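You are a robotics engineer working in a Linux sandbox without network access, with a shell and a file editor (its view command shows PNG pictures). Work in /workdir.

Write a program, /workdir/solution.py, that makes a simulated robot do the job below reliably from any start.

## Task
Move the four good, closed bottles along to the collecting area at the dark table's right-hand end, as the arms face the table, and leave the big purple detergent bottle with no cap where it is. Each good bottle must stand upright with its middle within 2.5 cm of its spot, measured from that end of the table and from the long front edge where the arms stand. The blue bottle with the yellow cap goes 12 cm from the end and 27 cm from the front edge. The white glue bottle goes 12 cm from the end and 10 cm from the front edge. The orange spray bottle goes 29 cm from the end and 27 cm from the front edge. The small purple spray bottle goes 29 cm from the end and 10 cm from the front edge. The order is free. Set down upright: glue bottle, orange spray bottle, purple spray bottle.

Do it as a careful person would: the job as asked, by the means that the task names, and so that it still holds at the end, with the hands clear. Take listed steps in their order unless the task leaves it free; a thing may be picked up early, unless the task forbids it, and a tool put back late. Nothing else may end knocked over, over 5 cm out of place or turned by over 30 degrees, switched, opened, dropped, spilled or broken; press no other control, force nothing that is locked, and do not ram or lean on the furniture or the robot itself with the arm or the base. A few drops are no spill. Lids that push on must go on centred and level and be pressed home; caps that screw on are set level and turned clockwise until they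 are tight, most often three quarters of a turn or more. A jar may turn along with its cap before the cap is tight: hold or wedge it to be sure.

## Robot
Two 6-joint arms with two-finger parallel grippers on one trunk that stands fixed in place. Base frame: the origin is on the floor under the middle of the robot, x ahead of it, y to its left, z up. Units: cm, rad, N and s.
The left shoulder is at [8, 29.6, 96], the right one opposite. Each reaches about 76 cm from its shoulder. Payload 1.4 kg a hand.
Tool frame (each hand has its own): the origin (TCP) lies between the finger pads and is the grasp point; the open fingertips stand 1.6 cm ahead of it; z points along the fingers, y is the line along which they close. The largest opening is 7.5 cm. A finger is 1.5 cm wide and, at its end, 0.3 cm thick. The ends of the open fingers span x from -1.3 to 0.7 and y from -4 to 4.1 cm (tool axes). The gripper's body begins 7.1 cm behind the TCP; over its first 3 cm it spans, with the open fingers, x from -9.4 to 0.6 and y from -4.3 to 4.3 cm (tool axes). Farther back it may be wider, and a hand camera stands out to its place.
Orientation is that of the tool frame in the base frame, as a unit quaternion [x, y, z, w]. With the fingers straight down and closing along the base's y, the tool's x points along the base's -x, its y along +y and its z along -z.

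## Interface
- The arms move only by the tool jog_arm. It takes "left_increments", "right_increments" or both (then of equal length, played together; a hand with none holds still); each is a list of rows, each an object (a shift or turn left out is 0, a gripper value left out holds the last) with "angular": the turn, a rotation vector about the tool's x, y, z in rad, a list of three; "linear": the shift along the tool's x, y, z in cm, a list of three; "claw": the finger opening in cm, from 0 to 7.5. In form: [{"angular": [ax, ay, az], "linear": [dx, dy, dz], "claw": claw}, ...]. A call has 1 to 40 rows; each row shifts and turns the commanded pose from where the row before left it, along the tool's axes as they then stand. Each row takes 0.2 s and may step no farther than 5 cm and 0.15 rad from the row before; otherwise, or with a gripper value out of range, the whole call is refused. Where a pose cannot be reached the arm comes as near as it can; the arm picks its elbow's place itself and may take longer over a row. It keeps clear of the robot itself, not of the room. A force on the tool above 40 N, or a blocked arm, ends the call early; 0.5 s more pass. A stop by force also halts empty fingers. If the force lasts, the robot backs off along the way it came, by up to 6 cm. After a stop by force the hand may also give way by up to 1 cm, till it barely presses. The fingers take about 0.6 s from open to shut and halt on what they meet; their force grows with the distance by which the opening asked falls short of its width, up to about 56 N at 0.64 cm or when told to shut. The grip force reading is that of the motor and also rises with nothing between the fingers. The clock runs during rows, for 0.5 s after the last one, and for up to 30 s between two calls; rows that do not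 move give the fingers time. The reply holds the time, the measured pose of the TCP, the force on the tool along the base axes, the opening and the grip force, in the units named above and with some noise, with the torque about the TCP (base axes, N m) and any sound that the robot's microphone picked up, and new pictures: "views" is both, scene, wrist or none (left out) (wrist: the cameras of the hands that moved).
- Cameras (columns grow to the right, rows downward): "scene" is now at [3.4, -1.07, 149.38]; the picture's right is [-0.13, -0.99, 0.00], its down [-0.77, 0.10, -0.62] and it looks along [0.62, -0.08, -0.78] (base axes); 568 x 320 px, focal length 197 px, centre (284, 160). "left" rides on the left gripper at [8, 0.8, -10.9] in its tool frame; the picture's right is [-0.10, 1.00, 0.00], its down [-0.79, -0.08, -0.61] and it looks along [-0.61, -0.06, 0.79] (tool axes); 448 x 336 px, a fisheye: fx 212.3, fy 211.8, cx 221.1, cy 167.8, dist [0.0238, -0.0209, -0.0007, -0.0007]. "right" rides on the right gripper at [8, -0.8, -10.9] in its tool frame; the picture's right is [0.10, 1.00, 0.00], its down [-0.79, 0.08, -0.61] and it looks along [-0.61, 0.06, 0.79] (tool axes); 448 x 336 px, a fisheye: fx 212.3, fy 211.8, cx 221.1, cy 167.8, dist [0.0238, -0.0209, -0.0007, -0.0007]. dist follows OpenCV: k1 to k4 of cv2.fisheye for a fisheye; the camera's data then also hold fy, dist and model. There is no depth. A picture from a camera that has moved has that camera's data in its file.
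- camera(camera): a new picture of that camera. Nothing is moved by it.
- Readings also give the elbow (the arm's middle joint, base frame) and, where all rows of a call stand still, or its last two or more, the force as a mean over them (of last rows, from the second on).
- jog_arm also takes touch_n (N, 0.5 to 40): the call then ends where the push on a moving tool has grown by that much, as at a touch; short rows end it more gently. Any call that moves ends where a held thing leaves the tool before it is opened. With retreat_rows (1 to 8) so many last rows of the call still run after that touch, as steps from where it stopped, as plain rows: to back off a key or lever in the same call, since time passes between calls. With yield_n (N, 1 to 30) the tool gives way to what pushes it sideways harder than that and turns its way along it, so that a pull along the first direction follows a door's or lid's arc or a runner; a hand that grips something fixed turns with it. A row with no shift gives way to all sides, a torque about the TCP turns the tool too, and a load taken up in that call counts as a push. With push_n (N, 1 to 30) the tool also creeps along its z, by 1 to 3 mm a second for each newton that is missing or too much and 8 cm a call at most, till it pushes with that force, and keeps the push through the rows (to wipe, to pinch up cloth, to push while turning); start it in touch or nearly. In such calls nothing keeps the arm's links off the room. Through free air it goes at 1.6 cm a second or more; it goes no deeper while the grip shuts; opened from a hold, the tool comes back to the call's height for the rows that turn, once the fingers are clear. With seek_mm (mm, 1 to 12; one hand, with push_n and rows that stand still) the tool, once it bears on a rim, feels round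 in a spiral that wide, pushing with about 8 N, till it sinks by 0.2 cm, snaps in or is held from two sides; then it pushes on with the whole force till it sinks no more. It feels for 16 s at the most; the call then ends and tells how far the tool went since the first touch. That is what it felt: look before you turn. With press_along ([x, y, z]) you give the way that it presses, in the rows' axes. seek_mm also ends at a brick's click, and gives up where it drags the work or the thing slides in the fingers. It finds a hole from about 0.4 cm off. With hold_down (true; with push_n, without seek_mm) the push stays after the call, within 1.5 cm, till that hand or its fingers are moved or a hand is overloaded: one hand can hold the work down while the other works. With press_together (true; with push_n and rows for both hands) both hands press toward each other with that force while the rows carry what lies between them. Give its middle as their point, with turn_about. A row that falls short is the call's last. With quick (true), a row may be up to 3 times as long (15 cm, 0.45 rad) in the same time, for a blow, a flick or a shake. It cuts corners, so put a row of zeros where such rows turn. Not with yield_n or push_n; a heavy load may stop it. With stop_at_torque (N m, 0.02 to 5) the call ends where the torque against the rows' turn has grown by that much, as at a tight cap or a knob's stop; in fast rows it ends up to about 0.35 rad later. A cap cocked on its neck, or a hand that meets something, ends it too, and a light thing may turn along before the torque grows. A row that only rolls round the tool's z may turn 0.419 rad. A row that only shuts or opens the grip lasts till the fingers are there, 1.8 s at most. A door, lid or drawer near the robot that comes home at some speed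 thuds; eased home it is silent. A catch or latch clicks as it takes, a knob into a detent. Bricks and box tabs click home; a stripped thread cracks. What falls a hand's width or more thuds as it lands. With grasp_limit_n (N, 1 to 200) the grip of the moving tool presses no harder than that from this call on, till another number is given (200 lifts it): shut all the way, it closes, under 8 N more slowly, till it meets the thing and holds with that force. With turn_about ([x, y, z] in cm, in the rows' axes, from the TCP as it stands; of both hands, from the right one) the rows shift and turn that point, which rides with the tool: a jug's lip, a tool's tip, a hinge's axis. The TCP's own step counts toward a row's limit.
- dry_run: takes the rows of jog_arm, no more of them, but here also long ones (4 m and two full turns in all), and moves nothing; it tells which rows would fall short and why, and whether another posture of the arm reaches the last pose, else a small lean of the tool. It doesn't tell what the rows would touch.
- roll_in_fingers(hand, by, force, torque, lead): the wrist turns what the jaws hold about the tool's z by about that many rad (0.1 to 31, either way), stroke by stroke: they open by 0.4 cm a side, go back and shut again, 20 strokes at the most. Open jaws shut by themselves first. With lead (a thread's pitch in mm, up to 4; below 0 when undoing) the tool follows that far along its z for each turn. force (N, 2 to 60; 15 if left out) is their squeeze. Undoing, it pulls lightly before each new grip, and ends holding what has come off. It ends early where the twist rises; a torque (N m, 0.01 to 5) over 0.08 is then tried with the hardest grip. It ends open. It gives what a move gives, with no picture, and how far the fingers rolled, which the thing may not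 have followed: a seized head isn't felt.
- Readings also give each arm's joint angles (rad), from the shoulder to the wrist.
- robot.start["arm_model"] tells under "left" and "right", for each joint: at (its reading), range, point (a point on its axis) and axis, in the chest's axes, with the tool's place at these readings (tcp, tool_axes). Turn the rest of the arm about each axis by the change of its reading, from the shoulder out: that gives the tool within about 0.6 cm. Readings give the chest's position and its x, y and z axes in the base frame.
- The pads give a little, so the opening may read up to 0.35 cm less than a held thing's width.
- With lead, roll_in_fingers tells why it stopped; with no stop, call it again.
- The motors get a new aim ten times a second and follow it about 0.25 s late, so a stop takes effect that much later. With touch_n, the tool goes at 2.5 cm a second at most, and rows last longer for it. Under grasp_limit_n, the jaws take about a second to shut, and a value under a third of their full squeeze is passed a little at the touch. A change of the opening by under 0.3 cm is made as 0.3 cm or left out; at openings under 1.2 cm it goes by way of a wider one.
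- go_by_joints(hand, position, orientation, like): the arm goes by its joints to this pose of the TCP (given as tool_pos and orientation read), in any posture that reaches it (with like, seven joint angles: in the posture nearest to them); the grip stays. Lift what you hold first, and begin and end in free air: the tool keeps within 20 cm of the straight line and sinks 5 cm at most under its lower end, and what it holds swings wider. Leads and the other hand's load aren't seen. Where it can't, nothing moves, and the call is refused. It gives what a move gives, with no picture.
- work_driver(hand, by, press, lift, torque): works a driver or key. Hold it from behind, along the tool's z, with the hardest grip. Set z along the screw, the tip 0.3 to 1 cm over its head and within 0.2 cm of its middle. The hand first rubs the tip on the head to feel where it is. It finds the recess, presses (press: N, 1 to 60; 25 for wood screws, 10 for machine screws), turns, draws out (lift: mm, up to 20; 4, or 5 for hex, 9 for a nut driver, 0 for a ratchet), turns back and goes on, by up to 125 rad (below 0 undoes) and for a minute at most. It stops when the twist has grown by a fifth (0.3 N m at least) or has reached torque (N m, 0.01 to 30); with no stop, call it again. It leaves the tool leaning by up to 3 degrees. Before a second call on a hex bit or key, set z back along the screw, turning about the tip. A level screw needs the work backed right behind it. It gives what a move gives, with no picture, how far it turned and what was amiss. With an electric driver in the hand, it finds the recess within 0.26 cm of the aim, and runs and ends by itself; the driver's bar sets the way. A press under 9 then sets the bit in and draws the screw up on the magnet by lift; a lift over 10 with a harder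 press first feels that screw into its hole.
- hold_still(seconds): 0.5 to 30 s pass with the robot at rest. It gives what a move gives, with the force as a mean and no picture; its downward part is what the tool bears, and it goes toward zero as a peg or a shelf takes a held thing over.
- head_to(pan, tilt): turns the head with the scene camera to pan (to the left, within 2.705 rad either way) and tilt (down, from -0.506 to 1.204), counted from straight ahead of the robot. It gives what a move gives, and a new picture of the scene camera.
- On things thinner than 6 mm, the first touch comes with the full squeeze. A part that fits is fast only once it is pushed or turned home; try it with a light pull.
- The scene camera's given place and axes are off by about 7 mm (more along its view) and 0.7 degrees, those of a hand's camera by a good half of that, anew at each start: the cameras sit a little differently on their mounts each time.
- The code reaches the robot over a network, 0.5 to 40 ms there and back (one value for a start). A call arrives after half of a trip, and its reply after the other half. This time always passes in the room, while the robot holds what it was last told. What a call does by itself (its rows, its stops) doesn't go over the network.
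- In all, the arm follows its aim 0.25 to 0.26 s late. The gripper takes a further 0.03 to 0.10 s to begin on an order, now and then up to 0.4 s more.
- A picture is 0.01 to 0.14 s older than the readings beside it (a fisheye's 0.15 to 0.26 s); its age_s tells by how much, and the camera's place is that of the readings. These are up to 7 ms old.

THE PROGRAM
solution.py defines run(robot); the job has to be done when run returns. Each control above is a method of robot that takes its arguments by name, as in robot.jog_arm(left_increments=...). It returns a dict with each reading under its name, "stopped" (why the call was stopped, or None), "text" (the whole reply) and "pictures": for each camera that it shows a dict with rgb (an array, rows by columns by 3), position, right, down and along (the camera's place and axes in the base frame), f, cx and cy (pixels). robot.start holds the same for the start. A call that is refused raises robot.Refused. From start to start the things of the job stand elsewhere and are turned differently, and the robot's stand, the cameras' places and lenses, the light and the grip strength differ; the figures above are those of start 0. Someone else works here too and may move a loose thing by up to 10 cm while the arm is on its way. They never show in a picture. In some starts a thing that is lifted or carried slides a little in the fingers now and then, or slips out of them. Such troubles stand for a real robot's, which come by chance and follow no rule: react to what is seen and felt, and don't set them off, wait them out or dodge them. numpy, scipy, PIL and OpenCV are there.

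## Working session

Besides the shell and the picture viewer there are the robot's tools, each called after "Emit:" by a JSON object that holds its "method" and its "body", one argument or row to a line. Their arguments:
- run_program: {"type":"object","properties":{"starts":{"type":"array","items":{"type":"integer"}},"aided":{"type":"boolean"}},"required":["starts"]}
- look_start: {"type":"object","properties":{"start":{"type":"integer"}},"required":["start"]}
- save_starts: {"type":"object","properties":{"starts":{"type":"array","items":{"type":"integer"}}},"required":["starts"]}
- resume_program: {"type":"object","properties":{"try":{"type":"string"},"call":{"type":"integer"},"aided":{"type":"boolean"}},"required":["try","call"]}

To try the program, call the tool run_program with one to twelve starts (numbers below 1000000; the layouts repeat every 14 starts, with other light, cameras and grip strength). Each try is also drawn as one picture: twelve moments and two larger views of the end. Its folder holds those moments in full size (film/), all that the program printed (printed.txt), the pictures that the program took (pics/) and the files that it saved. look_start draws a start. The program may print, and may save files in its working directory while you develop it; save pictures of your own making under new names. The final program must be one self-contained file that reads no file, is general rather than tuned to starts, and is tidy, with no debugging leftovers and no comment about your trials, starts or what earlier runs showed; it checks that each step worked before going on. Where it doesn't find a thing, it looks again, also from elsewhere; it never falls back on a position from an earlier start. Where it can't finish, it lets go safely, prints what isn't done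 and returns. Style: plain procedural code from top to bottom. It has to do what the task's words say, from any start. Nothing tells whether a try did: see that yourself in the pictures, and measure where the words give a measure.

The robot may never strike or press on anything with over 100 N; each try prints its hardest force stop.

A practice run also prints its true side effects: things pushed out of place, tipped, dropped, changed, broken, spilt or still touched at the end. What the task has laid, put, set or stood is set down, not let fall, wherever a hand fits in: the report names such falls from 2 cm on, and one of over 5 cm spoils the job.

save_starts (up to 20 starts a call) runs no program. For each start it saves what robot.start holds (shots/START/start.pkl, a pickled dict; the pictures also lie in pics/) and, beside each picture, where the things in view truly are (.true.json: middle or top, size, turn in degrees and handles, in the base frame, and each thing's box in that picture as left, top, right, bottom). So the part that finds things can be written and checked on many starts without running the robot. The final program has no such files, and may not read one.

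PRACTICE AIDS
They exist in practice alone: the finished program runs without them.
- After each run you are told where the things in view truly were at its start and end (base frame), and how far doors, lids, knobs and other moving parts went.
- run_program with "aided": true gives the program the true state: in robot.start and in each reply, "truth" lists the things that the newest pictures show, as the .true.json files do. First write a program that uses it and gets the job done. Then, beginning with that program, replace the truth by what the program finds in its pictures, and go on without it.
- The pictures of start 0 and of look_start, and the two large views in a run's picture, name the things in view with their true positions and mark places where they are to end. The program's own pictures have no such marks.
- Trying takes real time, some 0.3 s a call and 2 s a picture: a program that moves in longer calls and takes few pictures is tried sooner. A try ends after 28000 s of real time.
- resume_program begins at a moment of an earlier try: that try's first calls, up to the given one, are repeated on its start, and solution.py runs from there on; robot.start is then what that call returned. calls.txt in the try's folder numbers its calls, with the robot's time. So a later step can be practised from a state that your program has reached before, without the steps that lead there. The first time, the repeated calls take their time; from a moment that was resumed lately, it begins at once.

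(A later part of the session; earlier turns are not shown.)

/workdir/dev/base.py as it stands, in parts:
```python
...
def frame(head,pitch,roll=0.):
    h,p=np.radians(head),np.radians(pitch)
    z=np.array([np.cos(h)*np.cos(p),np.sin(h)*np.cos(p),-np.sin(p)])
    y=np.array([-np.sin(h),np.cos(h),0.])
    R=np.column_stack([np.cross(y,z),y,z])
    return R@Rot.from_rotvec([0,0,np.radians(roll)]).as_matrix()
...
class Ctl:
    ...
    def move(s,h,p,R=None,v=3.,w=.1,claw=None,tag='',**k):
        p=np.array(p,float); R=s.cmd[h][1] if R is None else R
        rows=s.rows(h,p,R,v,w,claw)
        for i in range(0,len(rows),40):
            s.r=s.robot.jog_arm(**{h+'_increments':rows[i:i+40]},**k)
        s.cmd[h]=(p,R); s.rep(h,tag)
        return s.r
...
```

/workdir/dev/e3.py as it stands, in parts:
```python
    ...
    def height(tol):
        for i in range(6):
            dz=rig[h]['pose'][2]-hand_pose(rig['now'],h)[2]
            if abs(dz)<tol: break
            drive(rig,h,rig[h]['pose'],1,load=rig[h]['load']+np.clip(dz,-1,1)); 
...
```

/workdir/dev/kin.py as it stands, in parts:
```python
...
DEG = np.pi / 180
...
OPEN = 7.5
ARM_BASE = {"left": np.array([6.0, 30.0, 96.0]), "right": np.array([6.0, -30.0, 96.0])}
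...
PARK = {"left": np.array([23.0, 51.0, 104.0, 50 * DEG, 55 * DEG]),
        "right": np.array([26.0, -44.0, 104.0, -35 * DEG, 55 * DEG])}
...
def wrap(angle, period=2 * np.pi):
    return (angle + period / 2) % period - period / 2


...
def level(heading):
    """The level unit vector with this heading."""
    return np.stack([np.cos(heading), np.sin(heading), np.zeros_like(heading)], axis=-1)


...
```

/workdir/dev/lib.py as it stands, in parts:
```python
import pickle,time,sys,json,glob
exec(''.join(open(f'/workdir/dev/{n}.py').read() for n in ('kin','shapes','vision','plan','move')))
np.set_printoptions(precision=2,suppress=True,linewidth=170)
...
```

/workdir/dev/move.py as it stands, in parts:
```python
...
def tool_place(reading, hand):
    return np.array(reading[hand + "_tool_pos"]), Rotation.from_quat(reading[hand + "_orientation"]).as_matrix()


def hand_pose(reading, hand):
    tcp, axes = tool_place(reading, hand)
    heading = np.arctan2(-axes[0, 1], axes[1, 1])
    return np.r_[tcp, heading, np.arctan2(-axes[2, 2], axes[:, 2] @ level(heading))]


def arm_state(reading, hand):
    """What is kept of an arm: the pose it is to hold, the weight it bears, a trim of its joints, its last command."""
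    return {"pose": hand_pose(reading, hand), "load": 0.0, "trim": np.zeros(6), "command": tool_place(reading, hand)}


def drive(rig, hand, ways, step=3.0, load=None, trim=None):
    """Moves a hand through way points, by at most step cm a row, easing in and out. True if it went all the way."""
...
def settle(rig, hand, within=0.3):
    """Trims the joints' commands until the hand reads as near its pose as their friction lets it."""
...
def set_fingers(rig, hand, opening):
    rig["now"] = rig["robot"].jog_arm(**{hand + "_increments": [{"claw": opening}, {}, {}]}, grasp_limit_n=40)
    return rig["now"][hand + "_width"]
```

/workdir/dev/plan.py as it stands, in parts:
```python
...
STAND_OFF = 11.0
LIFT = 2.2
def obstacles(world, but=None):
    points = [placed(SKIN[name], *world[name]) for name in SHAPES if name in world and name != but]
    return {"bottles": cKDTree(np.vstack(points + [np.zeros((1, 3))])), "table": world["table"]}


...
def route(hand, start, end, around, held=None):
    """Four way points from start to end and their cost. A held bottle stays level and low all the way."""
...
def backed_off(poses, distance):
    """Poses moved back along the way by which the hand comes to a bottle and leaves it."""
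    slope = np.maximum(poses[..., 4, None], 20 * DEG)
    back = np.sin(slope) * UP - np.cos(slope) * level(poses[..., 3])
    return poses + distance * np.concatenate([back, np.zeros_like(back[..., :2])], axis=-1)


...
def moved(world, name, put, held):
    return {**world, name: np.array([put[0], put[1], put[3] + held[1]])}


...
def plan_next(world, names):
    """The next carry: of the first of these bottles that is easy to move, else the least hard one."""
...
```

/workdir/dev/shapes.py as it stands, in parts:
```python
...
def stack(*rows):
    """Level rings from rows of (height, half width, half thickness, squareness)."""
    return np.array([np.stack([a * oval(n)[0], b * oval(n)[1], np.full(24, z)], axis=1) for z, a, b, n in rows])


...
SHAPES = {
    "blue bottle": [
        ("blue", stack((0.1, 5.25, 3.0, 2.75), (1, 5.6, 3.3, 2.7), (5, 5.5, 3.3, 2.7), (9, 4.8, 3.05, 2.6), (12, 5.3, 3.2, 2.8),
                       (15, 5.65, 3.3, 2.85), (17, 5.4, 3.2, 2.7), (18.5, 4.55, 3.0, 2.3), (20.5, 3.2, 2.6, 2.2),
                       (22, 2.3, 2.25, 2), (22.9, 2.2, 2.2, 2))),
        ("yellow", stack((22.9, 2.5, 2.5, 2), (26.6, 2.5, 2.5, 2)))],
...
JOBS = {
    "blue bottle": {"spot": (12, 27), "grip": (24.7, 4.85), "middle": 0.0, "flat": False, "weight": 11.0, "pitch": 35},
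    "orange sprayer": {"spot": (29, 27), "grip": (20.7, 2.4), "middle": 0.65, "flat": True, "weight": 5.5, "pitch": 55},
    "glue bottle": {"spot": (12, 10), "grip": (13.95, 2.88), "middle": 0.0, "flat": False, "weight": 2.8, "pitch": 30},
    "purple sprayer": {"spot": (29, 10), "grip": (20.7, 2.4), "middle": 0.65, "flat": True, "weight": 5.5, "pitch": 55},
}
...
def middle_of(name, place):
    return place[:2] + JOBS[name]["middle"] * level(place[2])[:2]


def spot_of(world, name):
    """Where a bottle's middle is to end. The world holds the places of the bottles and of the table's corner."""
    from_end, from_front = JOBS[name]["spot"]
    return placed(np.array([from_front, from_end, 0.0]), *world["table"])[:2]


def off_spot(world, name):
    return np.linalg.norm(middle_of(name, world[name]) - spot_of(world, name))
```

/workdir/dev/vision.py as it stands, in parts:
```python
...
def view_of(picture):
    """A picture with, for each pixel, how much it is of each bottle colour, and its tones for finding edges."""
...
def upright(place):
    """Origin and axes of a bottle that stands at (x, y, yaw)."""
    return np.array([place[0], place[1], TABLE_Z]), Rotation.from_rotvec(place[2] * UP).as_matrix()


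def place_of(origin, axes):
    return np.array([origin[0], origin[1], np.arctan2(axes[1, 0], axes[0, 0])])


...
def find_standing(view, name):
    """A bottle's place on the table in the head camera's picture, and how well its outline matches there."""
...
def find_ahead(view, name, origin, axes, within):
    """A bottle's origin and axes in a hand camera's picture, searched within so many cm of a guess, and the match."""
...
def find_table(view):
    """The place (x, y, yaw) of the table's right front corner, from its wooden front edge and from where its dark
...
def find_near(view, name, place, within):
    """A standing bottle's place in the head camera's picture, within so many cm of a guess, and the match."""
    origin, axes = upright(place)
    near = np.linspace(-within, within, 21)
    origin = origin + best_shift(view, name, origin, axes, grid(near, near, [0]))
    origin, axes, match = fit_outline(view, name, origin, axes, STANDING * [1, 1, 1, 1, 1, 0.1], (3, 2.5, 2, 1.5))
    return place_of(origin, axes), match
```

```bash
cd /workdir && cat > dev/job.py <<'EOF'


# ---------------------------------------------------------------- the job

HEAD_VIEWS = ((0.1, 0.8), (0.45, 0.85), (-0.25, 0.95), (0.0, 0.6))
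SURE = 0.42  # the least match of a thing that counts as found
SAG = 0.04  # how much lower the hand truly is than it reads, for each cm of further reach


def look(rig, camera):
    return view_of(rig["robot"].camera(camera=camera)["pictures"][camera])


def survey(rig):
    """The places of the table's corner and of the standing bottles; the head turns to look for what is missing."""
    world = {}
    for pan, tilt in HEAD_VIEWS:
        rig["now"] = rig["robot"].head_to(pan=pan, tilt=tilt)
        view = look(rig, "scene")
        for name in [name for name in ("table", *SHAPES) if name not in world]:
            place, match = find_table(view) if name == "table" else find_standing(view, name)
            trace(rig, "seen", name, place=place, match=match)  #DEV
            if match > SURE:
                world[name] = place
        if len(world) > len(SHAPES):
            break
    if (pan, tilt) != HEAD_VIEWS[0]:
        rig["now"] = rig["robot"].head_to(pan=HEAD_VIEWS[0][0], tilt=HEAD_VIEWS[0][1])
    return world


def moved_by_others(rig, world):
    """The bottles that the head camera plainly sees somewhere else than they were, with their new places."""
    view = look(rig, "scene")
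    found = {name: find_standing(view, name) for name in SHAPES if name in world}
    return {name: place for name, (place, match) in found.items()
            if match > 0.5 and 2.0 < np.linalg.norm(place[:2] - world[name][:2]) < 13}


def grip_point(name, origin, axes):
    return origin + JOBS[name]["grip"][0] * axes[:, 2]


def in_hand(rig, hand, name, origin, axes, within):
    """Finds a held bottle near a guess; the guess and what is found are in the tool's frame. Also gives the match."""
    tcp, tool = tool_place(rig["now"], hand)
    origin, axes, match = find_ahead(look(rig, hand), name, tcp + tool @ origin, tool @ axes, within)
    return (origin - tcp) @ tool, tool.T @ axes, match


def take(rig, plan, world):
    """Brings the fingers round a bottle, guided by the hand's camera, and shuts them.

    Gives the bottle's origin and axes in the tool's frame, or None if it is not well held."""
    hand, name, pick = plan["hand"], plan["name"], plan["pick"].copy()
    origin, axes = upright(world[name])
    for distance, within, least in ((STAND_OFF, 4.5, 0.45), (6.0, 1.5, 0.3), (2.5, 1.2, 0.25), (0.0, 1.0, 0.2)):
        if not drive(rig, hand, backed_off(pick, distance), 2):
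            return None
        settle(rig, hand)
        origin, axes, match = find_ahead(look(rig, hand), name, origin, axes, within)
        trace(rig, f"d{distance:.0f}", name, hand, origin=origin, axes=axes, match=match)  #DEV
        if match < least or np.linalg.norm(grip_point(name, origin, axes) - pick[:3]) > 1.5 * within + 0.5:
            return None
        pick[:3] = grip_point(name, origin, axes) + 0.3 * level(pick[3])
    drive(rig, hand, pick, 1)
    settle(rig, hand)
    width = set_fingers(rig, hand, 0.0)
    tcp, tool = tool_place(rig["now"], hand)
    if JOBS[name]["flat"]:
        axes = Rotation.from_rotvec(wrap(pick[3] - place_of(origin, axes)[2], np.pi) * axes[:, 2]).as_matrix() @ axes
    origin, axes, match = in_hand(rig, hand, name, (origin - tcp) @ tool, tool.T @ axes, 1.0)
    trace(rig, "closed", name, hand, origin=tcp + tool @ origin, axes=tool @ axes, match=match)  #DEV
    return (origin, axes) if abs(width - JOBS[name]["grip"][1]) < 0.35 else None


def bear(rig, hand, name):
    """Adjusts the weight that the arm is told to bear, within reason, until the hand is at its height."""
    weight = JOBS[name]["weight"]
    for _ in range(5):
        low = rig[hand]["pose"][2] - rig["now"][hand + "_tool_pos"][2]
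        load = np.clip(rig[hand]["load"] + np.clip(low, -1, 1), 0.8 * weight - 1.2, 1.25 * weight + 1.2)
        if abs(low) < 0.4 or abs(load - rig[hand]["load"]) < 0.05:
            break
        if not drive(rig, hand, rig[hand]["pose"], 1, load=load):
            return False
    return True


def still_held(rig, hand, name, grip):
    """Whether the fingers have the bottle as they took it."""
    if abs(rig["now"][hand + "_width"] - JOBS[name]["grip"][1]) > 0.35:
        return False
    origin, axes, match = in_hand(rig, hand, name, *grip, 1.5)
    slide = (grip_point(name, *grip) - grip_point(name, origin, axes)) @ grip[1][:, 2]
    tcp, tool = tool_place(rig["now"], hand)  #DEV
    trace(rig, "held", name, hand, origin=tcp + tool @ origin, axes=tool @ axes, match=match, slide=slide)  #DEV
    return slide < 0.9


def standing_height(hand, pose, start):
    """The height that the hand reads at this pose with the bottle on the table, from what it read at the start."""
    reach, start_reach = (np.linalg.norm(p[:2] - ARM_BASE[hand][:2]) for p in (pose, start))
    return start[2] + SAG * (reach - start_reach)


def set_down(rig, hand, height):
    """Lowers the bottle, lets the table take its weight and leaves the arm without strain at the height it has then."""
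    pose = rig[hand]["pose"].copy()
    pose[2] = height - 0.5
    drive(rig, hand, pose, 0.5)
    drive(rig, hand, pose, 1, load=-1.0)
    pose[2] = rig["now"][hand + "_tool_pos"][2]
    drive(rig, hand, pose, 1, load=0.0)


def carry(rig, hand, name, grip, ways):
    """Lifts the bottle a little, takes it along the way points in short stages, and sets it down.

    It is set down early if it slides in the fingers. True if it got to the end."""
    start = hand_pose(rig["now"], hand)
    along = np.r_[0, np.cumsum(np.linalg.norm(np.diff(ways, axis=0) * [1, 1, 0, 12, 12], axis=1) + 1e-6)]
    marks = np.linspace(0, along[-1], int(along[-1] / 10) + 2)
    load = JOBS[name]["weight"]
    for last, mark in zip(np.r_[0, marks], marks):
        steps = np.r_[along[(along > last) & (along < mark)], mark]
        stage = np.stack([np.interp(steps, along, column) for column in ways.T], axis=1)
        stage[:, 2] = [standing_height(hand, pose, start) + LIFT for pose in stage]
        going = drive(rig, hand, stage, 2 if mark else 1, load=load) and bear(rig, hand, name) and still_held(rig, hand, name, grip)
        load = rig[hand]["load"]
        if not going:
            break
    if rig["now"][hand + "_width"] < 0.5:
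        trace(rig, "lost", name, hand)  #DEV
        rig[hand] = arm_state(rig["now"], hand)
        return False
    if going:
        settle(rig, hand, 0.5)
    set_down(rig, hand, standing_height(hand, rig[hand]["pose"], start))
    trace(rig, "down", name, hand)  #DEV
    return going


def deliver(rig, plan, world, grip):
    """Carries the held bottle to where the plan wants it, and on by what the head camera then shows to be missing."""
    hand, name, held = plan["hand"], plan["name"], plan["held"]
    shift = np.r_[rig[hand]["pose"][:3] - plan["pick"][:3], 0, 0]
    lift = np.array([0, 0, LIFT, 0, 0])
    ways, cost = route(hand, plan["pick"] + lift, plan["put"] + lift, obstacles(world, name), held)
    if cost > 1000 or not carry(rig, hand, name, grip, ways + np.outer([1, 1, 0.7, 0.5], shift)):
        return
    for _ in range(2):
        place, match = find_near(look(rig, "scene"), name, moved(world, name, plan["put"], held)[name], 4.0)
        miss = plan["xy"] - middle_of(name, place)
        trace(rig, "near", name, place=place, match=match, miss=miss)  #DEV
        if match < 0.25 or np.linalg.norm(miss) < 0.9:
            return
        if not carry(rig, hand, name, grip, rig[hand]["pose"] + np.outer([0, 1], np.r_[miss, 0, 0, 0])):
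            return


def withdraw(rig, hand, world):
    """Opens the fingers, backs away from what they held and parks the hand."""
    if rig["now"][hand + "_width"] < OPEN - 0.3:
        set_fingers(rig, hand, min(OPEN, rig["now"][hand + "_width"] + 0.8))
        set_fingers(rig, hand, OPEN)
        trace(rig, "open", rig["name"], hand)  #DEV
    drive(rig, hand, backed_off(rig[hand]["pose"], rig["depth"]), 2)
    drive(rig, hand, route(hand, rig[hand]["pose"], PARK[hand], obstacles(world))[0], 4, trim=np.zeros(6))


def move_bottle(rig, plan, world):
    """One try at a planned carry; it ends with the hand empty and parked."""
    hand, name = plan["hand"], plan["name"]
    trace(rig, "plan", name, plan=plan)  #DEV
    rig["depth"] = 0.0
    changes = moved_by_others(rig, world) if drive(rig, hand, plan["come"], 4) else {name: world[name]}
    if not changes:
        grip = take(rig, plan, world)
        rig["depth"] = STAND_OFF
        if grip:
            changes = moved_by_others(rig, world)
            changes.pop(name, None)
            deliver(rig, plan, {**world, **changes}, grip)
            changes[name] = moved(world, name, rig[hand]["pose"], plan["held"])[name]
    trace(rig, "changes", name, changes=list(changes))  #DEV
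    withdraw(rig, hand, {**world, **changes})


def run(robot):
    robot = Logged(robot)  #DEV
    rig = {"robot": robot, "now": robot.start, **{hand: arm_state(robot.start, hand) for hand in ARM_BASE}}
    for hand in ARM_BASE:
        _, y, z, _, pitch = rig[hand]["pose"]
        drive(rig, hand, [[23, y, z + 1, 0, pitch], [23, y, 104, 0, 70 * DEG], PARK[hand]])
    world = survey(rig)
    for _ in range(16):
        names = [name for name in JOBS if name in world and "table" in world and off_spot(world, name) > 1.4]
        plan = plan_next(world, names)
        if plan is None:
            break
        move_bottle(rig, plan, world)
        world = survey(rig)
    for name in JOBS:
        if "table" not in world or name not in world:
            print(f"Not done: the {name} or the table's corner is not to be seen standing.")
        elif off_spot(world, name) > 2.5:
            print(f"Not done: the {name} stands {off_spot(world, name):.1f} cm from its spot.")
    finish(rig, world)  #DEV
EOF
cat > dev/devlog.py <<'EOF'

import pickle,traceback
np.set_printoptions(precision=1,suppress=True,linewidth=200)
NM={'fabric softener':'blue bottle','glue bottle':'glue bottle','stain spray bottle':'orange sprayer','linen spray bottle':'purple sprayer','laundry detergent':'detergent'}
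LOG=[]; TR={}; LAST={}
def note(r):
    for t in r.get('truth',[]):
        if t['name'] in NM: TR[NM[t['name']]]={**t,'t':LAST.get('t',0)}
        if t['name']=='table right end': TR['corner']=np.array(t['top'][:2])-[19.5,19]
class Logged:
    def __init__(s,r): s.r=r; s.start=r.start; note(r.start)
    def __getattr__(s,k):
        def f(**a):
            r=getattr(s.r,k)(**a); LAST['n']=LAST.get('n',0)+1
            if 't' in r: LAST['t']=r['t']
            note(r)
            if k=='camera': LAST['pic']=r['pictures'][a['camera']]
            if k=='jog_arm' and (r['stopped'] or 'short' in r['text']): print('  !! call',LAST['n'],r['stopped'],[l for l in r['text'].split('\n') if 'short' in l])
            return r
        return f
def tplace(n):
    t=TR[n]; yaw=wrap(t['yaw']*DEG+np.pi); m=JOBS.get(n,{}).get('middle',0)
    return np.array([t['centre'][0]-m*np.cos(yaw),t['centre'][1]-m*np.sin(yaw),yaw])
def trace(rig,tag,name,hand=None,**k):
    now={q:v for q,v in rig['now'].items() if q not in('pictures','text','truth')}
    pic=LAST.get('pic') if 'match' in k else None
    LOG.append(dict(tag=tag,name=name,hand=hand,now=now,pic=pic,T=dict(TR),arm=dict(rig[hand]) if hand else None,call=LAST.get('n'),**k))
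    s=f"{LAST.get('n')} {tag:6s} {name[:2]}"
    if tag=='plan':
        p=k['plan']; rig['name']=name; print(f"PLAN {name} {p['hand']} {p['pick']/[1,1,1,DEG,DEG]} {p['put']/[1,1,1,DEG,DEG]} c{p['cost']:.0f}"); return
    if tag=='seen' and k['match']>.5: return
    if tag=='changes':
        if [c for c in k['changes'] if c!=name] or rig['depth']==0: print('  CHANGES',k['changes'])
        pickle.dump(LOG,open('log.pkl','wb')); return
    if 'match' in k: s+=f" m{k['match']:.2f}"
    if hand:
        tcp,tool=tool_place(rig['now'],hand); s+=f" err{tcp-rig[hand]['pose'][:3]} z{tcp[2]:.1f} L{rig[hand]['load']:.1f} w{now[hand+'_width']}"
        if 'origin' in k: s+=f" grip{(grip_point(name,k['origin'],k['axes'])-tcp)@tool}"
    for q in('slide','miss','place'):
        if q in k: s+=f" {q}{np.round(k[q],1)}"
    if name in TR and 'match' in k: t=TR[name]; s+=f" | {t['centre'][:2]} tilt{t['tilt']} foot{t['foot_top_z'][0]-80:.1f}"
    print(s)
def finish(rig,world):
    pickle.dump(LOG,open('log.pkl','wb'))
    if 'table' in world: print('FINAL seen',{n[:2]:np.round(middle_of(n,world[n])-spot_of(world,n),1).tolist() for n in JOBS if n in world})
    if 'corner' in TR: print('FINAL true',{n[:2]:(np.round(TR[n]['centre'][:2]-TR['corner']-JOBS[n]['spot'][::-1],1).tolist(),TR[n]['tilt']) for n in JOBS})
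EOF
cat > dev/build.sh <<'EOF'
#!/bin/bash
cd /workdir/dev
if [ "$1" = final ]; then cat kin.py shapes.py vision.py plan.py move.py job.py | grep -v '#DEV' > ../solution.py
else cat kin.py shapes.py vision.py plan.py move.py job.py devlog.py > ../solution.py; fi
python3 -m py_compile ../solution.py && wc -l ../solution.py
EOF
chmod +x dev/build.sh; dev/build.sh; sed -i "s/'plan','move')))/'plan','move','job')))/" dev/lib.py
```

```text
873 ../solution.py
```

Emit:
{"method": "run_program", "body": {
  "starts": [1,33],
  "aided": true
}}

```text
start 1: the program ran to its end; ended at 680 s after 438 calls; force stops 0; side effects: none; picture: runs/008_start1/film.png
truly, at the start (base frame, cm): fabric softener middle [52.0, 23.4, 93.1], turned -90.0 degrees; table right end top [53.5, -19.0, 80.0], turned -90.0 degrees; glue bottle middle [42.5, 28.9, 88.7], turned 179.0 degrees; stain spray bottle middle [57.1, 39.5, 91.2], turned -90.0 degrees; linen spray bottle middle [43.4, 42.1, 91.2], turned -90.0 degrees; linen spray bottle trigger middle [43.4, 45.2, 98.0], turned to -0.0 degrees (shut 0.0, open 20.0); lid middle [52.0, 23.4, 104.8], turned -90.0 degrees; stain spray bottle trigger middle [57.1, 42.6, 98.0], turned to -0.0 degrees (shut 0.0, open 20.0); chevron reflector middle [65.4, 17.0, 80.0], its own corners [[62.7, 20.8, 80.0], [62.7, 13.2, 80.0], [69.0, 17.0, 80.0], [69.0, 17.0, 80.0]], 100% lying open; laundry detergent middle [54.0, 61.5, 94.1], turned -90.0 degrees
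truly, at the end (base frame, cm): fabric softener middle [60.0, -25.5, 93.1], turned -133.0 degrees; table right end top [53.5, -19.0, 80.0], turned -90.0 degrees; glue bottle middle [43.3, -25.9, 88.8], turned 101.0 degrees; stain spray bottle middle [60.9, -9.9, 91.2], turned 141.0 degrees; linen spray bottle middle [44.5, -9.3, 91.2], turned 132.0 degrees; laundry detergent middle [54.0, 61.5, 94.1], turned -90.0 degrees; lid middle [60.0, -25.5, 104.8], turned -133.0 degrees
truly, parts that move: linen spray bottle trigger turns from 0 (shut) to 20 (open) degrees: -0 at the start, -0 to -0 on the way, -0 at the end; stain spray bottle trigger turns from 0 (shut) to 20 (open) degrees: -0 at the start, -0 to -0 on the way, -0 at the end
| [43.4, 42.1] tilt0 foot0.0
372 d2     pu m0.61 err[ 0.1 -0.1 -0. ] z102.5 L0.0 w7.49 grip[0.3 0.5 1.7] | [43.4, 42.1] tilt0 foot0.0
374 d0     pu m0.65 err[ 0.1 -0.1  0.1] z101.7 L0.0 w7.49 grip[0.2 0.1 0.5] | [43.4, 42.1] tilt0 foot0.0
378 closed pu m0.67 err[ 0.3 -0.  -0. ] z101.2 L0.0 w2.39 grip[-0.1 -0.2 -0. ] | [44.2, 42.3] tilt1 foot0.0
383 held   pu m0.65 err[0.5 0.1 0.1] z103.5 L6.8 w2.39 grip[-0.2 -0.2  0.1] slide-0.0 | [44.4, 42.5] tilt2 foot2.0
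386 held   pu m0.71 err[0.3 0.2 0.3] z103.7 L6.3 w2.39 grip[-0.1 -0.3  0. ] slide0.0 | [44.4, 34.4] tilt2 foot2.1
388 held   pu m0.64 err[0.3 0.2 0.2] z103.6 L6.3 w2.39 grip[-0.  -0.2 -0.5] slide-0.1 | [44.8, 25.8] tilt2 foot2.0
390 held   pu m0.56 err[0.  0.2 0.3] z103.8 L6.3 w2.39 grip[-0.4 -0.3 -0.2] slide-0.3 | [44.7, 17.0] tilt2 foot2.2
392 held   pu m0.62 err[-0.   0.3  0.3] z103.9 L6.3 w2.39 grip[-0.1 -0.3  0. ] slide0.1 | [44.9, 8.4] tilt2 foot1.9
396 held   pu m0.66 err[0.1 0.1 0.3] z104.1 L5.4 w2.39 grip[ 0.2 -0.3  0.1] slide0.4 | [45.0, -0.5] tilt2 foot2.0
398 held   pu m0.67 err[0.  0.5 0.1] z104.2 L5.4 w2.39 grip[ 0.9 -0.3  0.4] slide1.1 | [44.9, -8.8] tilt2 foot1.4
401 down   pu err[0.2 0.1 0.1] z102.5 L0.0 w2.39
403 open   pu err[ 0.1  0.2 -0.1] z102.3 L0.0 w7.49
PLAN purple sprayer left [ 45.8  -9.6 100.7 -49.9  30. ] [ 44.1  -9.6 100.7 -46.1  30. ] c2
412 d11    pu m0.87 err[-0.1  0.  -0.2] z106.0 L0.0 w7.49 grip[-0.4 -0.9  9. ] | [45.4, -9.2] tilt0 foot0.0
414 d6     pu m0.81 err[-0.2  0.  -0.1] z104.8 L0.0 w7.49 grip[0.  0.2 6.2] | [45.4, -9.2] tilt0 foot0.0
416 d2     pu m0.71 err[-0.2 -0.  -0.1] z102.8 L0.0 w7.49 grip[ 0.  -0.   2.5] | [45.4, -9.2] tilt0 foot0.0
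418 d0     pu m0.70 err[-0.2 -0.   0. ] z101.5 L0.0 w7.49 grip[0. 0. 0.] | [45.4, -9.2] tilt0 foot0.0
421 closed pu m0.70 err[-0.  -0.1  0.1] z101.6 L0.0 w2.39 grip[ 0.3 -0.2 -0.3] | [45.3, -9.5] tilt1 foot0.0
425 held   pu m0.71 err[ 0.2 -0.4 -0.2] z103.6 L5.9 w2.39 grip[ 0.3 -0.2 -0.3] slide0.0 | [45.5, -9.8] tilt1 foot1.7
427 held   pu m0.72 err[ 0.5 -0.7 -0. ] z103.7 L5.9 w2.39 grip[ 0.3 -0.2 -0.3] slide0.0 | [44.8, -9.9] tilt1 foot1.8
431 down   pu err[-0.2 -0.1  0. ] z101.7 L0.0 w2.39
432 near   pu m0.33 miss[-0.1  0.4] place[ 44.3 -10.   -0.8] | [44.3, -9.4] tilt1 foot0.0
434 open   pu err[-0.4  0.1 -0.4] z101.3 L0.0 w7.49
FINAL seen {'bl': [-0.3, 0.1], 'or': [0.5, -0.8], 'gl': [-0.1, -0.3], 'pu': [0.7, -0.1]}
FINAL true {'bl': ([-1.0, 0.5], 0), 'or': ([-0.1, -0.9], 0), 'gl': ([-0.7, 0.1], 0), 'pu': ([0.5, -0.3], 0)}

start 33: the program ran to its end; ended at 463 s after 287 calls; force stops 0; side effects: none; picture: runs/008_start33/film.png
truly, at the start (base frame, cm): fabric softener middle [69.2, 4.4, 93.1], turned -90.0 degrees; table right end top [53.5, -19.0, 80.0], turned -90.0 degrees; glue bottle middle [41.9, 5.5, 88.7], turned 71.0 degrees; stain spray bottle middle [57.4, 14.2, 91.2], turned -90.0 degrees; linen spray bottle middle [42.4, 19.1, 91.2], turned -90.0 degrees; linen spray bottle trigger middle [42.4, 22.2, 98.0], turned to -0.0 degrees (shut 0.0, open 20.0); laundry detergent middle [54.0, 38.4, 94.1], turned -90.0 degrees; stain spray bottle trigger middle [57.4, 17.3, 98.0], turned to -0.0 degrees (shut 0.0, open 20.0); chevron reflector middle [65.4, 17.0, 80.0], its own corners [[62.7, 20.8, 80.0], [62.7, 13.2, 80.0], [69.0, 17.0, 80.0], [69.0, 17.0, 80.0]], 100% lying open; lid middle [69.2, 4.4, 104.8], turned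 -90.0 degrees
truly, at the end (base frame, cm): fabric softener middle [61.3, -25.7, 93.2], turned -117.0 degrees; table right end top [53.5, -19.0, 80.0], turned -90.0 degrees; glue bottle middle [43.9, -25.5, 88.8], turned 14.0 degrees; stain spray bottle middle [60.8, -8.7, 91.2], turned -157.0 degrees; linen spray bottle middle [43.6, -8.6, 91.2], turned -148.0 degrees; laundry detergent middle [54.0, 38.4, 94.1], turned -90.0 degrees; lid middle [61.3, -25.7, 104.8], turned -117.0 degrees; linen spray bottle trigger middle [46.2, -7.0, 98.0], turned to -0.0 degrees (shut 0.0, open 20.0)
truly, parts that move: linen spray bottle trigger turns from 0 (shut) to 20 (open) degrees: -0 at the start, -0 to -0 on the way, -0 at the end; stain spray bottle trigger turns from 0 (shut) to 20 (open) degrees: -0 at the start, -0 to -0 on the way, -0 at the end
] tilt0 foot0.0
222 d2     pu m0.81 err[0.1 0.1 0.1] z102.4 L0.0 w7.45 grip[0.2 0.2 2.1] | [42.4, 19.1] tilt0 foot0.0
224 d0     pu m0.79 err[-0.  -0.1 -0. ] z101.4 L0.0 w7.45 grip[-0.   0.   0.1] | [42.4, 19.1] tilt0 foot0.0
227 closed pu m0.68 err[0.1 0.2 0.2] z101.6 L0.0 w2.38 grip[ 0.5  0.1 -0.6] | [42.4, 19.2] tilt0 foot0.0
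231 held   pu m0.68 err[ 0.3  0.4 -0.2] z103.6 L6.0 w2.38 grip[ 0.5  0.1 -0.6] slide-0.0 | [42.6, 19.3] tilt0 foot1.6
  !! call 232 stopped in row 9 (right hand): the held thing left the tool; the commanded pose is now the measured one []
232 lost   pu err[0. 0. 0.] z108.3 L0.0 w0.0
234 open   pu err[-0.  0.  0.] z108.3 L0.0 w7.49
PLAN purple sprayer right [ 42.5  16.5 100.7  76.8  30. ] [ 43.2  -7.8 100.7  30.7  30. ] c2
243 d11    pu m0.77 err[ 0.1 -0.1  0.1] z106.3 L0.0 w7.49 grip[-0.   0.5 10. ] | [42.1, 16.3] tilt0 foot0.0
245 d6     pu m0.77 err[-0.2 -0.2  0. ] z104.4 L0.0 w7.49 grip[ 0.2 -0.3  4.9] | [42.1, 16.3] tilt0 foot0.0
249 d2     pu m0.70 err[0.1 0.2 0.3] z103.3 L0.0 w7.49 grip[0.4 0.3 2.2] | [42.1, 16.3] tilt0 foot0.0
252 d0     pu m0.83 err[0.  0.1 0.2] z102.0 L0.0 w7.49 grip[0.  0.4 1. ] | [42.1, 16.3] tilt0 foot0.0
255 closed pu m0.78 err[0.1 0.2 0.3] z101.7 L0.0 w2.38 grip[ 0.5  0.1 -0.2] | [42.2, 16.3] tilt0 foot0.0
258 held   pu m0.73 err[ 0.2  0.2 -0.2] z103.7 L5.5 w2.38 grip[ 0.4  0.1 -0.2] slide-0.0 | [42.2, 16.3] tilt1 foot1.7
260 held   pu m0.74 err[ 0.2  0.7 -0.3] z103.3 L5.5 w2.38 grip[ 1.1  0.  -0.5] slide0.4 | [42.1, 8.9] tilt0 foot0.8
262 held   pu m0.82 err[ 0.2  0.8 -0.1] z103.3 L5.5 w2.38 grip[ 1.1  0.1 -0.2] slide0.5 | [42.8, 0.9] tilt1 foot0.9
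264 held   pu m0.81 err[0.4 0.6 0.2] z103.5 L5.5 w2.38 grip[1.  0.1 0.1] slide0.6 | [43.5, -7.3] tilt1 foot1.1
268 down   pu err[0.  0.1 0. ] z102.1 L0.0 w2.38
269 near   pu m0.52 miss[ 1.  -0.1] place[42.2 -7.8  0.5] | [43.1, -8.1] tilt1 foot0.0
272 held   pu m0.80 err[ 0.1 -0.  -0.3] z104.0 L6.0 w2.38 grip[ 1.   0.1 -0. ] slide0.6 | [42.8, -8.2] tilt2 foot1.6
277 held   pu m0.79 err[-0.2 -0.2  0.1] z104.5 L4.3 w2.38 grip[ 1.   0.1 -0. ] slide0.6 | [43.5, -8.4] tilt2 foot2.1
280 down   pu err[-0.2 -0.1  0. ] z102.1 L0.0 w2.38
281 near   pu m0.55 miss[0.5 0.2] place[42.8 -8.1  0.6] | [43.7, -8.3] tilt1 foot-0.1
283 open   pu err[-0.2 -0.1  0.1] z102.1 L0.0 w7.49
FINAL seen {'bl': [0.0, -0.3], 'or': [-0.1, -0.5], 'gl': [0.0, -0.4], 'pu': [-0.3, -0.5]}
FINAL true {'bl': ([0.3, 0.3], 0), 'or': ([-0.2, 0.3], 0), 'gl': ([-0.1, 0.5], 0), 'pu': ([-0.4, 0.4], 0)}
```

```bash
cd /workdir && wc -l dev/*.py solution.py | tail -30; grep -vE ' (d11|d6|d2) ' runs/008_start1/printed.txt | cut -c1-150 | sed 's/  */ /g' | head -120
```

```text
    52 dev/base.py
    31 dev/cam.py
    46 dev/devlog.py
    25 dev/e1.py
    42 dev/e2.py
    71 dev/e3.py
     9 dev/e4.py
   209 dev/job.py
    89 dev/kin.py
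    27 dev/lib.py
    11 dev/mont.py
    61 dev/move.py
   150 dev/plan.py
    82 dev/refine.py
    91 dev/shapes.py
    20 dev/simplan.py
    11 dev/t1.py
    17 dev/t2.py
    22 dev/t3.py
    15 dev/t4.py
     7 dev/t5.py
     8 dev/t6.py
   227 dev/vision.py
   873 solution.py
  2196 total
PLAN blue bottle right [ 52.9 22.7 104.7 48.3 5. ] [ 61.3 -27.3 104.7 2.8 5. ] c3
17 d0 bl m0.53 err[-0. 0.1 0.2] z103.3 L0.0 w7.49 grip[ 0. 0.1 -0.5] | [52.0, 23.4] tilt0 foot0.0
20 closed bl m0.27 err[ 0.1 0.2 -0.2] z103.2 L0.0 w4.81 grip[-0.2 -0.1 0.9] | [52.0, 23.4] tilt0 foot0.0
24 held bl m0.36 err[ 0.3 0.1 -0.2] z105.2 L11.4 w4.81 grip[0.3 0.1 0.8] slide0.5 | [52.1, 23.5] tilt0 foot1.3
27 held bl m0.32 err[ 0.4 0.4 -0.2] z105.0 L11.9 w4.81 grip[-0.1 -0.4 1.4] slide0.0 | [52.9, 15.8] tilt0 foot1.6
29 held bl m0.35 err[0.6 0.5 0.3] z105.3 L11.9 w4.81 grip[ 0.3 -0.3 0.8] slide0.4 | [54.4, 7.7] tilt1 foot2.2
31 held bl m0.29 err[0.6 0.5 0.4] z105.2 L11.9 w4.81 grip[ 0.2 -0.5 1.3] slide0.4 | [55.7, -0.6] tilt2 foot2.3
34 held bl m0.28 err[0.7 0.1 0.4] z105.1 L11.5 w4.81 grip[ 0.6 -0.2 -0. ] slide0.7 | [57.3, -9.5] tilt2 foot2.4
36 held bl m0.28 err[0.8 0.1 0.1] z104.8 L11.5 w4.81 grip[ 0.2 -0.2 0.4] slide0.3 | [58.9, -18.1] tilt1 foot2.3
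38 held bl m0.31 err[ 0.6 -0.1 0.2] z104.9 L11.5 w4.81 grip[ 0.4 -0.2 0. ] slide0.5 | [60.1, -26.7] tilt2 foot2.4
43 down bl err[-0.5 0.1 0. ] z102.0 L0.0 w4.81
44 near bl m0.43 miss[1.9 0.6] place[ 59.4 -27.9 0.7] | [58.8, -26.5] tilt1 foot-0.1
48 held bl m0.34 err[-0.4 -0. 0.1] z104.3 L12.6 w4.81 grip[ 0.5 -0.3 0.3] slide0.7 | [59.1, -26.5] tilt2 foot1.8
53 held bl m0.31 err[-0.6 -0.2 0.2] z104.4 L9.8 w4.81 grip[ 0.4 -0.2 0.1] slide0.5 | [60.5, -26.2] tilt2 foot2.0
58 down bl err[0.2 0.3 0. ] z102.1 L0.0 w4.81
59 near bl m0.42 miss[-1.1 0.1] place[ 62.5 -27.4 0.7] | [61.6, -25.9] tilt2 foot0.0
62 held bl m0.30 err[ 0.4 0.1 -0.3] z103.9 L11.7 w4.81 grip[ 0.3 -0.4 0.9] slide0.5 | [61.7, -25.9] tilt2 foot1.4
65 held bl m0.29 err[0.6 0.1 0.2] z104.4 L10.7 w4.81 grip[ 0.3 -0.4 0.9] slide0.4 | [60.8, -25.9] tilt2 foot1.9
69 down bl err[-0.2 0.2 0. ] z102.1 L0.0 w4.81
71 open bl err[-0.2 0.2 0. ] z102.0 L0.0 w7.49
PLAN orange sprayer left [ 58.4 38.2 100.7 63.9 20. ] [ 61. -9.9 100.7 -36. 20. ] c12
89 d0 or m0.51 err[-0.1 -0. -0.2] z101.3 L0.0 w7.49 grip[ 0.3 0.1 -0.2] | [57.1, 39.5] tilt0 foot0.0
92 closed or m0.57 err[ 0.4 -0.1 -0.1] z101.0 L0.0 w2.39 grip[-0.5 -0.2 -0. ] | [58.0, 39.7] tilt2 foot0.0
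97 held or m0.58 err[ 0.5 0. -0.2] z103.0 L7.3 w2.39 grip[-0.5 -0.3 -0. ] slide0.0 | [58.0, 39.9] tilt3 foot1.6
99 held or m0.57 err[0.6 0.4 0.2] z103.5 L7.3 w2.39 grip[-0.5 -0.3 0.1] slide0.0 | [59.0, 32.4] tilt2 foot2.0
101 held or m0.53 err[0.7 0.3 0.3] z103.5 L7.3 w2.39 grip[-0.5 -0.2 -0.4] slide-0.1 | [60.0, 24.1] tilt2 foot2.1
106 held or m0.58 err[0.1 0.2 0.2] z103.5 L5.1 w2.39 grip[-0.5 -0.3 0.1] slide0.1 | [60.2, 15.6] tilt2 foot2.2
109 held or m0.58 err[-0. 0.3 -0.2] z103.3 L5.6 w2.39 grip[-0.5 -0.3 0. ] slide0.0 | [60.6, 7.2] tilt2 foot1.8
111 held or m0.58 err[0.1 0.4 0.2] z103.9 L5.6 w2.39 grip[-0.5 -0.3 0.1] slide0.1 | [61.6, -0.9] tilt1 foot2.4
114 held or m0.58 err[0.2 0.2 0.4] z104.2 L5.2 w2.39 grip[-0.4 -0.2 -0. ] slide0.1 | [62.2, -9.3] tilt1 foot2.6
117 down or err[0.2 0.1 0.1] z101.3 L0.0 w2.39
118 near or m0.17 miss[ 1.4 -1.8] place[59.6 -8.1 -0.6] | [62.3, -9.5] tilt1 foot0.0
120 open or err[0.3 0.2 0.1] z101.3 L0.0 w7.49
PLAN orange sprayer left [ 62.8 -9.8 100.7 -40. 15. ] [ 61. -9.9 100.7 -36. 15. ] c2
136 d0 or m0.59 err[-0. 0.1 0.2] z101.8 L0.0 w7.49 grip[ 0.3 -0.1 -0.3] | [62.5, -9.2] tilt0 foot0.0
139 closed or m0.60 err[0. 0.1 0.1] z101.7 L0.0 w2.39 grip[ 0.1 -0.2 -0.4] | [62.4, -9.4] tilt1 foot0.0
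143 held or m0.59 err[ 0.2 -0.1 0.1] z103.9 L6.0 w2.39 grip[ 0.2 -0.2 -0.5] slide-0.0 | [62.7, -9.6] tilt1 foot1.8
147 held or m0.60 err[ 0.5 -0.4 0.3] z104.1 L7.0 w2.39 grip[ 0.2 -0.3 -0.4] slide0.0 | [62.0, -10.0] tilt2 foot1.8
152 down or err[-0.2 0. 0. ] z101.7 L0.0 w2.39
153 near or m0.29 miss[-1.2 -0.1] place[62.2 -9.8 -0.6] | [61.5, -9.4] tilt2 foot-0.1
157 held or m0.60 err[-0.3 0.1 -0.2] z103.7 L7.3 w2.39 grip[ 0.2 -0.3 -0.4] slide-0.0 | [61.1, -9.2] tilt2 foot1.5
159 held or m0.60 err[-0. 0. 0.2] z104.1 L7.3 w2.39 grip[ 0.1 -0.3 -0.4] slide-0.0 | [60.2, -9.5] tilt2 foot1.9
162 down or err[-0.2 0. 0. ] z101.7 L0.0 w2.39
163 near or m0.27 miss[-2.9 0.5] place[ 63.9 -10.4 -0.6] | [60.2, -9.4] tilt2 foot-0.1
168 held or m0.60 err[-0.2 0.1 0.1] z104.0 L8.0 w2.39 grip[ 0.1 -0.3 -0.5] slide-0.0 | [60.0, -9.5] tilt2 foot1.8
172 held or m0.60 err[-0.1 0.1 0.1] z103.9 L6.7 w2.39 grip[ 0.2 -0.2 -0.4] slide0.0 | [57.2, -8.9] tilt2 foot1.8
175 down or err[-0.5 0.2 0.1] z101.7 L0.0 w2.39
177 open or err[-0.4 0.3 0.1] z101.7 L0.0 w7.46
PLAN orange sprayer left [ 57.1 -8.8 100.7 -37.2 15. ] [ 61. -9.9 100.7 -36. 15. ] c2
193 d0 or m0.54 err[-0. -0. 0.2] z101.7 L0.0 w7.46 grip[ 0.3 -0.1 -0.5] | [57.1, -8.6] tilt0 foot0.0
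197 closed or m0.57 err[-0. 0. -0.3] z101.2 L0.0 w2.39 grip[-0.3 -0.2 -0.7] | [57.0, -8.7] tilt1 foot0.0
202 held or m0.58 err[ 0.2 -0.3 -0.1] z103.3 L7.1 w2.39 grip[-0.3 -0.3 -0.8] slide0.0 | [57.3, -9.2] tilt2 foot1.5
207 held or m0.56 err[-0.2 -0.2 0.1] z103.7 L4.3 w2.39 grip[-0.2 -0.3 -0.8] slide0.1 | [61.0, -9.9] tilt1 foot2.1
210 down or err[-0.2 -0.3 0.1] z101.3 L0.0 w2.39
211 near or m0.27 miss[-2.4 0.6] place[ 63.4 -10.5 -0.6] | [61.1, -10.0] tilt1 foot0.0
214 held or m0.57 err[-0.1 -0.3 -0.3] z103.1 L6.1 w2.39 grip[-0.2 -0.2 -0.9] slide0.0 | [61.1, -9.9] tilt2 foot1.4
217 held or m0.57 err[ 0.3 -0.3 -0.2] z103.1 L6.6 w2.39 grip[-0.2 -0.3 -0.9] slide0.0 | [59.4, -9.2] tilt1 foot1.4
222 down or err[-0.3 0. 0.1] z101.2 L0.0 w2.39
223 near or m0.32 miss[ 1.5 -0.9] place[59.6 -9. -0.6] | [58.9, -8.8] tilt2 foot0.0
227 held or m0.59 err[-0.1 -0. 0.1] z103.6 L7.4 w2.39 grip[-0.2 -0.2 -0.9] slide0.0 | [58.9, -8.9] tilt2 foot1.8
232 held or m0.56 err[-0.6 0.2 -0. ] z103.5 L4.4 w2.39 grip[-0.2 -0.3 -0.9] slide0.0 | [59.7, -9.5] tilt2 foot1.8
237 down or err[ 0.1 -0.1 0.1] z101.3 L0.0 w2.39
239 open or err[ 0.1 -0.1 0.1] z101.3 L0.0 w7.49
PLAN glue bottle right [43.9 28.7 94. 57.1 20. ] [ 44.3 -27.1 94. -20.6 20. ] c2
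257 d0 gl m0.27 err[ 0.1 0. -0.1] z92.8 L0.0 w7.49 grip[-0.8 0.8 -0.3] | [42.5, 28.9] tilt0 foot0.0
260 closed gl m0.29 err[ 0.2 -0.1 0.1] z93.7 L0.0 w2.52 grip[0.6 1.4 0.1] | [42.2, 29.2] tilt3 foot-0.1
262 open gl err[ 0.1 -0.1 0.1] z93.6 L0.0 w7.49
PLAN glue bottle right [43.9 28.7 94. 57.2 20. ] [ 44.2 -27.1 94. -20.6 20. ] c2
279 d0 gl m0.31 err[ 0.2 -0.1 -0.1] z92.5 L0.0 w7.49 grip[-1.1 1. 1. ] | [42.5, 28.9] tilt0 foot0.0
282 closed gl m0.13 err[ 0.1 -0.2 -0.8] z92.4 L0.0 w2.44 grip[-0.9 1.5 -0.9] | [42.3, 29.0] tilt2 foot0.0
284 open gl err[ 0.1 -0.2 -0.9] z92.2 L0.0 w7.49
PLAN glue bottle right [44. 28.6 94. 57.1 20. ] [ 44.3 -27.1 94. -20.6 20. ] c2
300 d0 gl m0.15 err[0.3 0. 0.1] z92.6 L0.0 w7.49 grip[ 1.1 0.8 -1.1] | [42.5, 28.8] tilt0 foot0.0
PLAN glue bottle right [44. 28.6 94. 57.1 20. ] [ 44.3 -27.1 94. -20.6 20. ] c2
317 d0 gl m0.19 err[ 0.2 -0. 0. ] z92.6 L0.0 w7.49 grip[ 0.7 1.5 -0.4] | [42.5, 28.8] tilt0 foot0.0
PLAN glue bottle right [44. 28.6 94. 57.1 20. ] [ 44.3 -27.1 94. -20.6 20. ] c2
334 d0 gl m0.51 err[ 0.2 -0.1 -0.1] z92.6 L0.0 w7.49 grip[-0.1 0.1 -1. ] | [42.5, 28.8] tilt0 foot0.0
339 closed gl m0.37 err[-0. -0.1 -0.5] z92.5 L0.0 w2.83 grip[-0.6 0.1 -0.4] | [42.6, 28.7] tilt0 foot0.0
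342 held gl m0.38 err[ 0.1 -0.1 -0.3] z94.5 L2.8 w2.83 grip[-0.6 0.1 -0.4] slide0.0 | [42.6, 28.8] tilt0 foot1.8
344 held gl m0.30 err[-0.1 0. 0.1] z94.6 L2.8 w2.78 grip[-0.7 0.2 -0.8] slide-0.2 | [42.1, 19.8] tilt3 foot2.0
346 held gl m0.19 err[-0.1 0. 0.1] z94.3 L2.8 w2.78 grip[-0.7 -0.6 1.5] slide0.4 | [42.1, 10.7] tilt3 foot2.0
348 held gl m0.07 err[-0.2 0. 0.2] z94.1 L2.8 w2.78 grip[0.1 1.1 0.5] slide0.9 | [42.2, 1.6] tilt4 foot2.1
350 held gl m0.29 err[-0.2 0.1 0.3] z94.0 L2.8 w2.78 grip[-0.3 -0. -0.9] slide0.2 | [42.3, -7.5] tilt5 foot2.0
352 held gl m0.42 err[-0.2 0. 0.3] z93.9 L2.8 w2.78 grip[-0.4 0. -0.9] slide0.1 | [42.6, -16.8] tilt6 foot2.0
354 held gl m0.33 err[-0.3 0. 0.2] z93.7 L2.8 w2.78 grip[-0.9 0.7 0.6] slide-0.0 | [42.8, -26.1] tilt6 foot1.8
357 down gl err[-0.5 -0.1 0.1] z91.7 L0.0 w2.78
358 near gl m0.17 miss[1.4 0.2] place[ 42.9 -27.3 1.6] | [42.5, -26.3] tilt6 foot-0.1
360 open gl err[-0.5 -0. 0. ] z91.7 L0.0 w7.49
PLAN purple sprayer left [ 44.5 41.2 100.7 66.2 25. ] [ 44. -9.6 100.7 -46.2 25. ] c13
374 d0 pu m0.65 err[ 0.1 -0.1 0.1] z101.7 L0.0 w7.49 grip[0.2 0.1 0.5] | [43.4, 42.1] tilt0 foot0.0
378 closed pu m0.67 err[ 0.3 -0. -0. ] z101.2 L0.0 w2.39 grip[-0.1 -0.2 -0. ] | [44.2, 42.3] tilt1 foot0.0
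383 held pu m0.65 err[0.5 0.1 0.1] z103.5 L6.8 w2.39 grip[-0.2 -0.2 0.1] slide-0.0 | [44.4, 42.5] tilt2 foot2.0
386 held pu m0.71 err[0.3 0.2 0.3] z103.7 L6.3 w2.39 grip[-0.1 -0.3 0. ] slide0.0 | [44.4, 34.4] tilt2 foot2.1
388 held pu m0.64 err[0.3 0.2 0.2] z103.6 L6.3 w2.39 grip[-0. -0.2 -0.5] slide-0.1 | [44.8, 25.8] tilt2 foot2.0
390 held pu m0.56 err[0. 0.2 0.3] z103.8 L6.3 w2.39 grip[-0.4 -0.3 -0.2] slide-0.3 | [44.7, 17.0] tilt2 foot2.2
392 held pu m0.62 err[-0. 0.3 0.3] z103.9 L6.3 w2.39 grip[-0.1 -0.3 0. ] slide0.1 | [44.9, 8.4] tilt2 foot1.9
396 held pu m0.66 err[0.1 0.1 0.3] z104.1 L5.4 w2.39 grip[ 0.2 -0.3 0.1] slide0.4 | [45.0, -0.5] tilt2 foot2.0
398 held pu m0.67 err[0. 0.5 0.1] z104.2 L5.4 w2.39 grip[ 0.9 -0.3 0.4] slide1.1 | [44.9, -8.8] tilt2 foot1.4
401 down pu err[0.2 0.1 0.1] z102.5 L0.0 w2.39
403 open pu err[ 0.1 0.2 -0.1] z102.3 L0.0 w7.49
PLAN purple sprayer left [ 45.8 -9.6 100.7 -49.9 30. ] [ 44.1 -9.6 100.7 -46.1 30. ] c2
418 d0 pu m0.70 err[-0.2 -0. 0. ] z101.5 L0.0 w7.49 grip[0. 0. 0.] | [45.4, -9.2] tilt0 foot0.0
421 closed pu m0.70 err[-0. -0.1 0.1] z101.6 L0.0 w2.39 grip[ 0.3 -0.2 -0.3] | [45.3, -9.5] tilt1 foot0.0
425 held pu m0.71 err[ 0.2 -0.4 -0.2] z103.6 L5.9 w2.39 grip[ 0.3 -0.2 -0.3] slide0.0 | [45.5, -9.8] tilt1 foot1.7
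427 held pu m0.72 err[ 0.5 -0.7 -0. ] z103.7 L5.9 w2.39 grip[ 0.3 -0.2 -0.3] slide0.0 | [44.8, -9.9] tilt1 foot1.8
431 down pu err[-0.2 -0.1 0. ] z101.7 L0.0 w2.39
432 near pu m0.33 miss[-0.1 0.4] place[ 44.3 -10. -0.8] | [44.3, -9.4] tilt1 foot0.0
434 open pu err[-0.4 0.1 -0.4] z101.3 L0.0 w7.49
FINAL seen {'bl': [-0.3, 0.1], 'or': [0.5, -0.8], 'gl': [-0.1, -0.3], 'pu': [0.7, -0.1]}
FINAL true {'bl': ([-1.0, 0.5], 0), 'or': ([-0.1, -0.9], 0), 'gl': ([-0.7, 0.1], 0), 'pu': ([0.5, -0.3], 0)}
```

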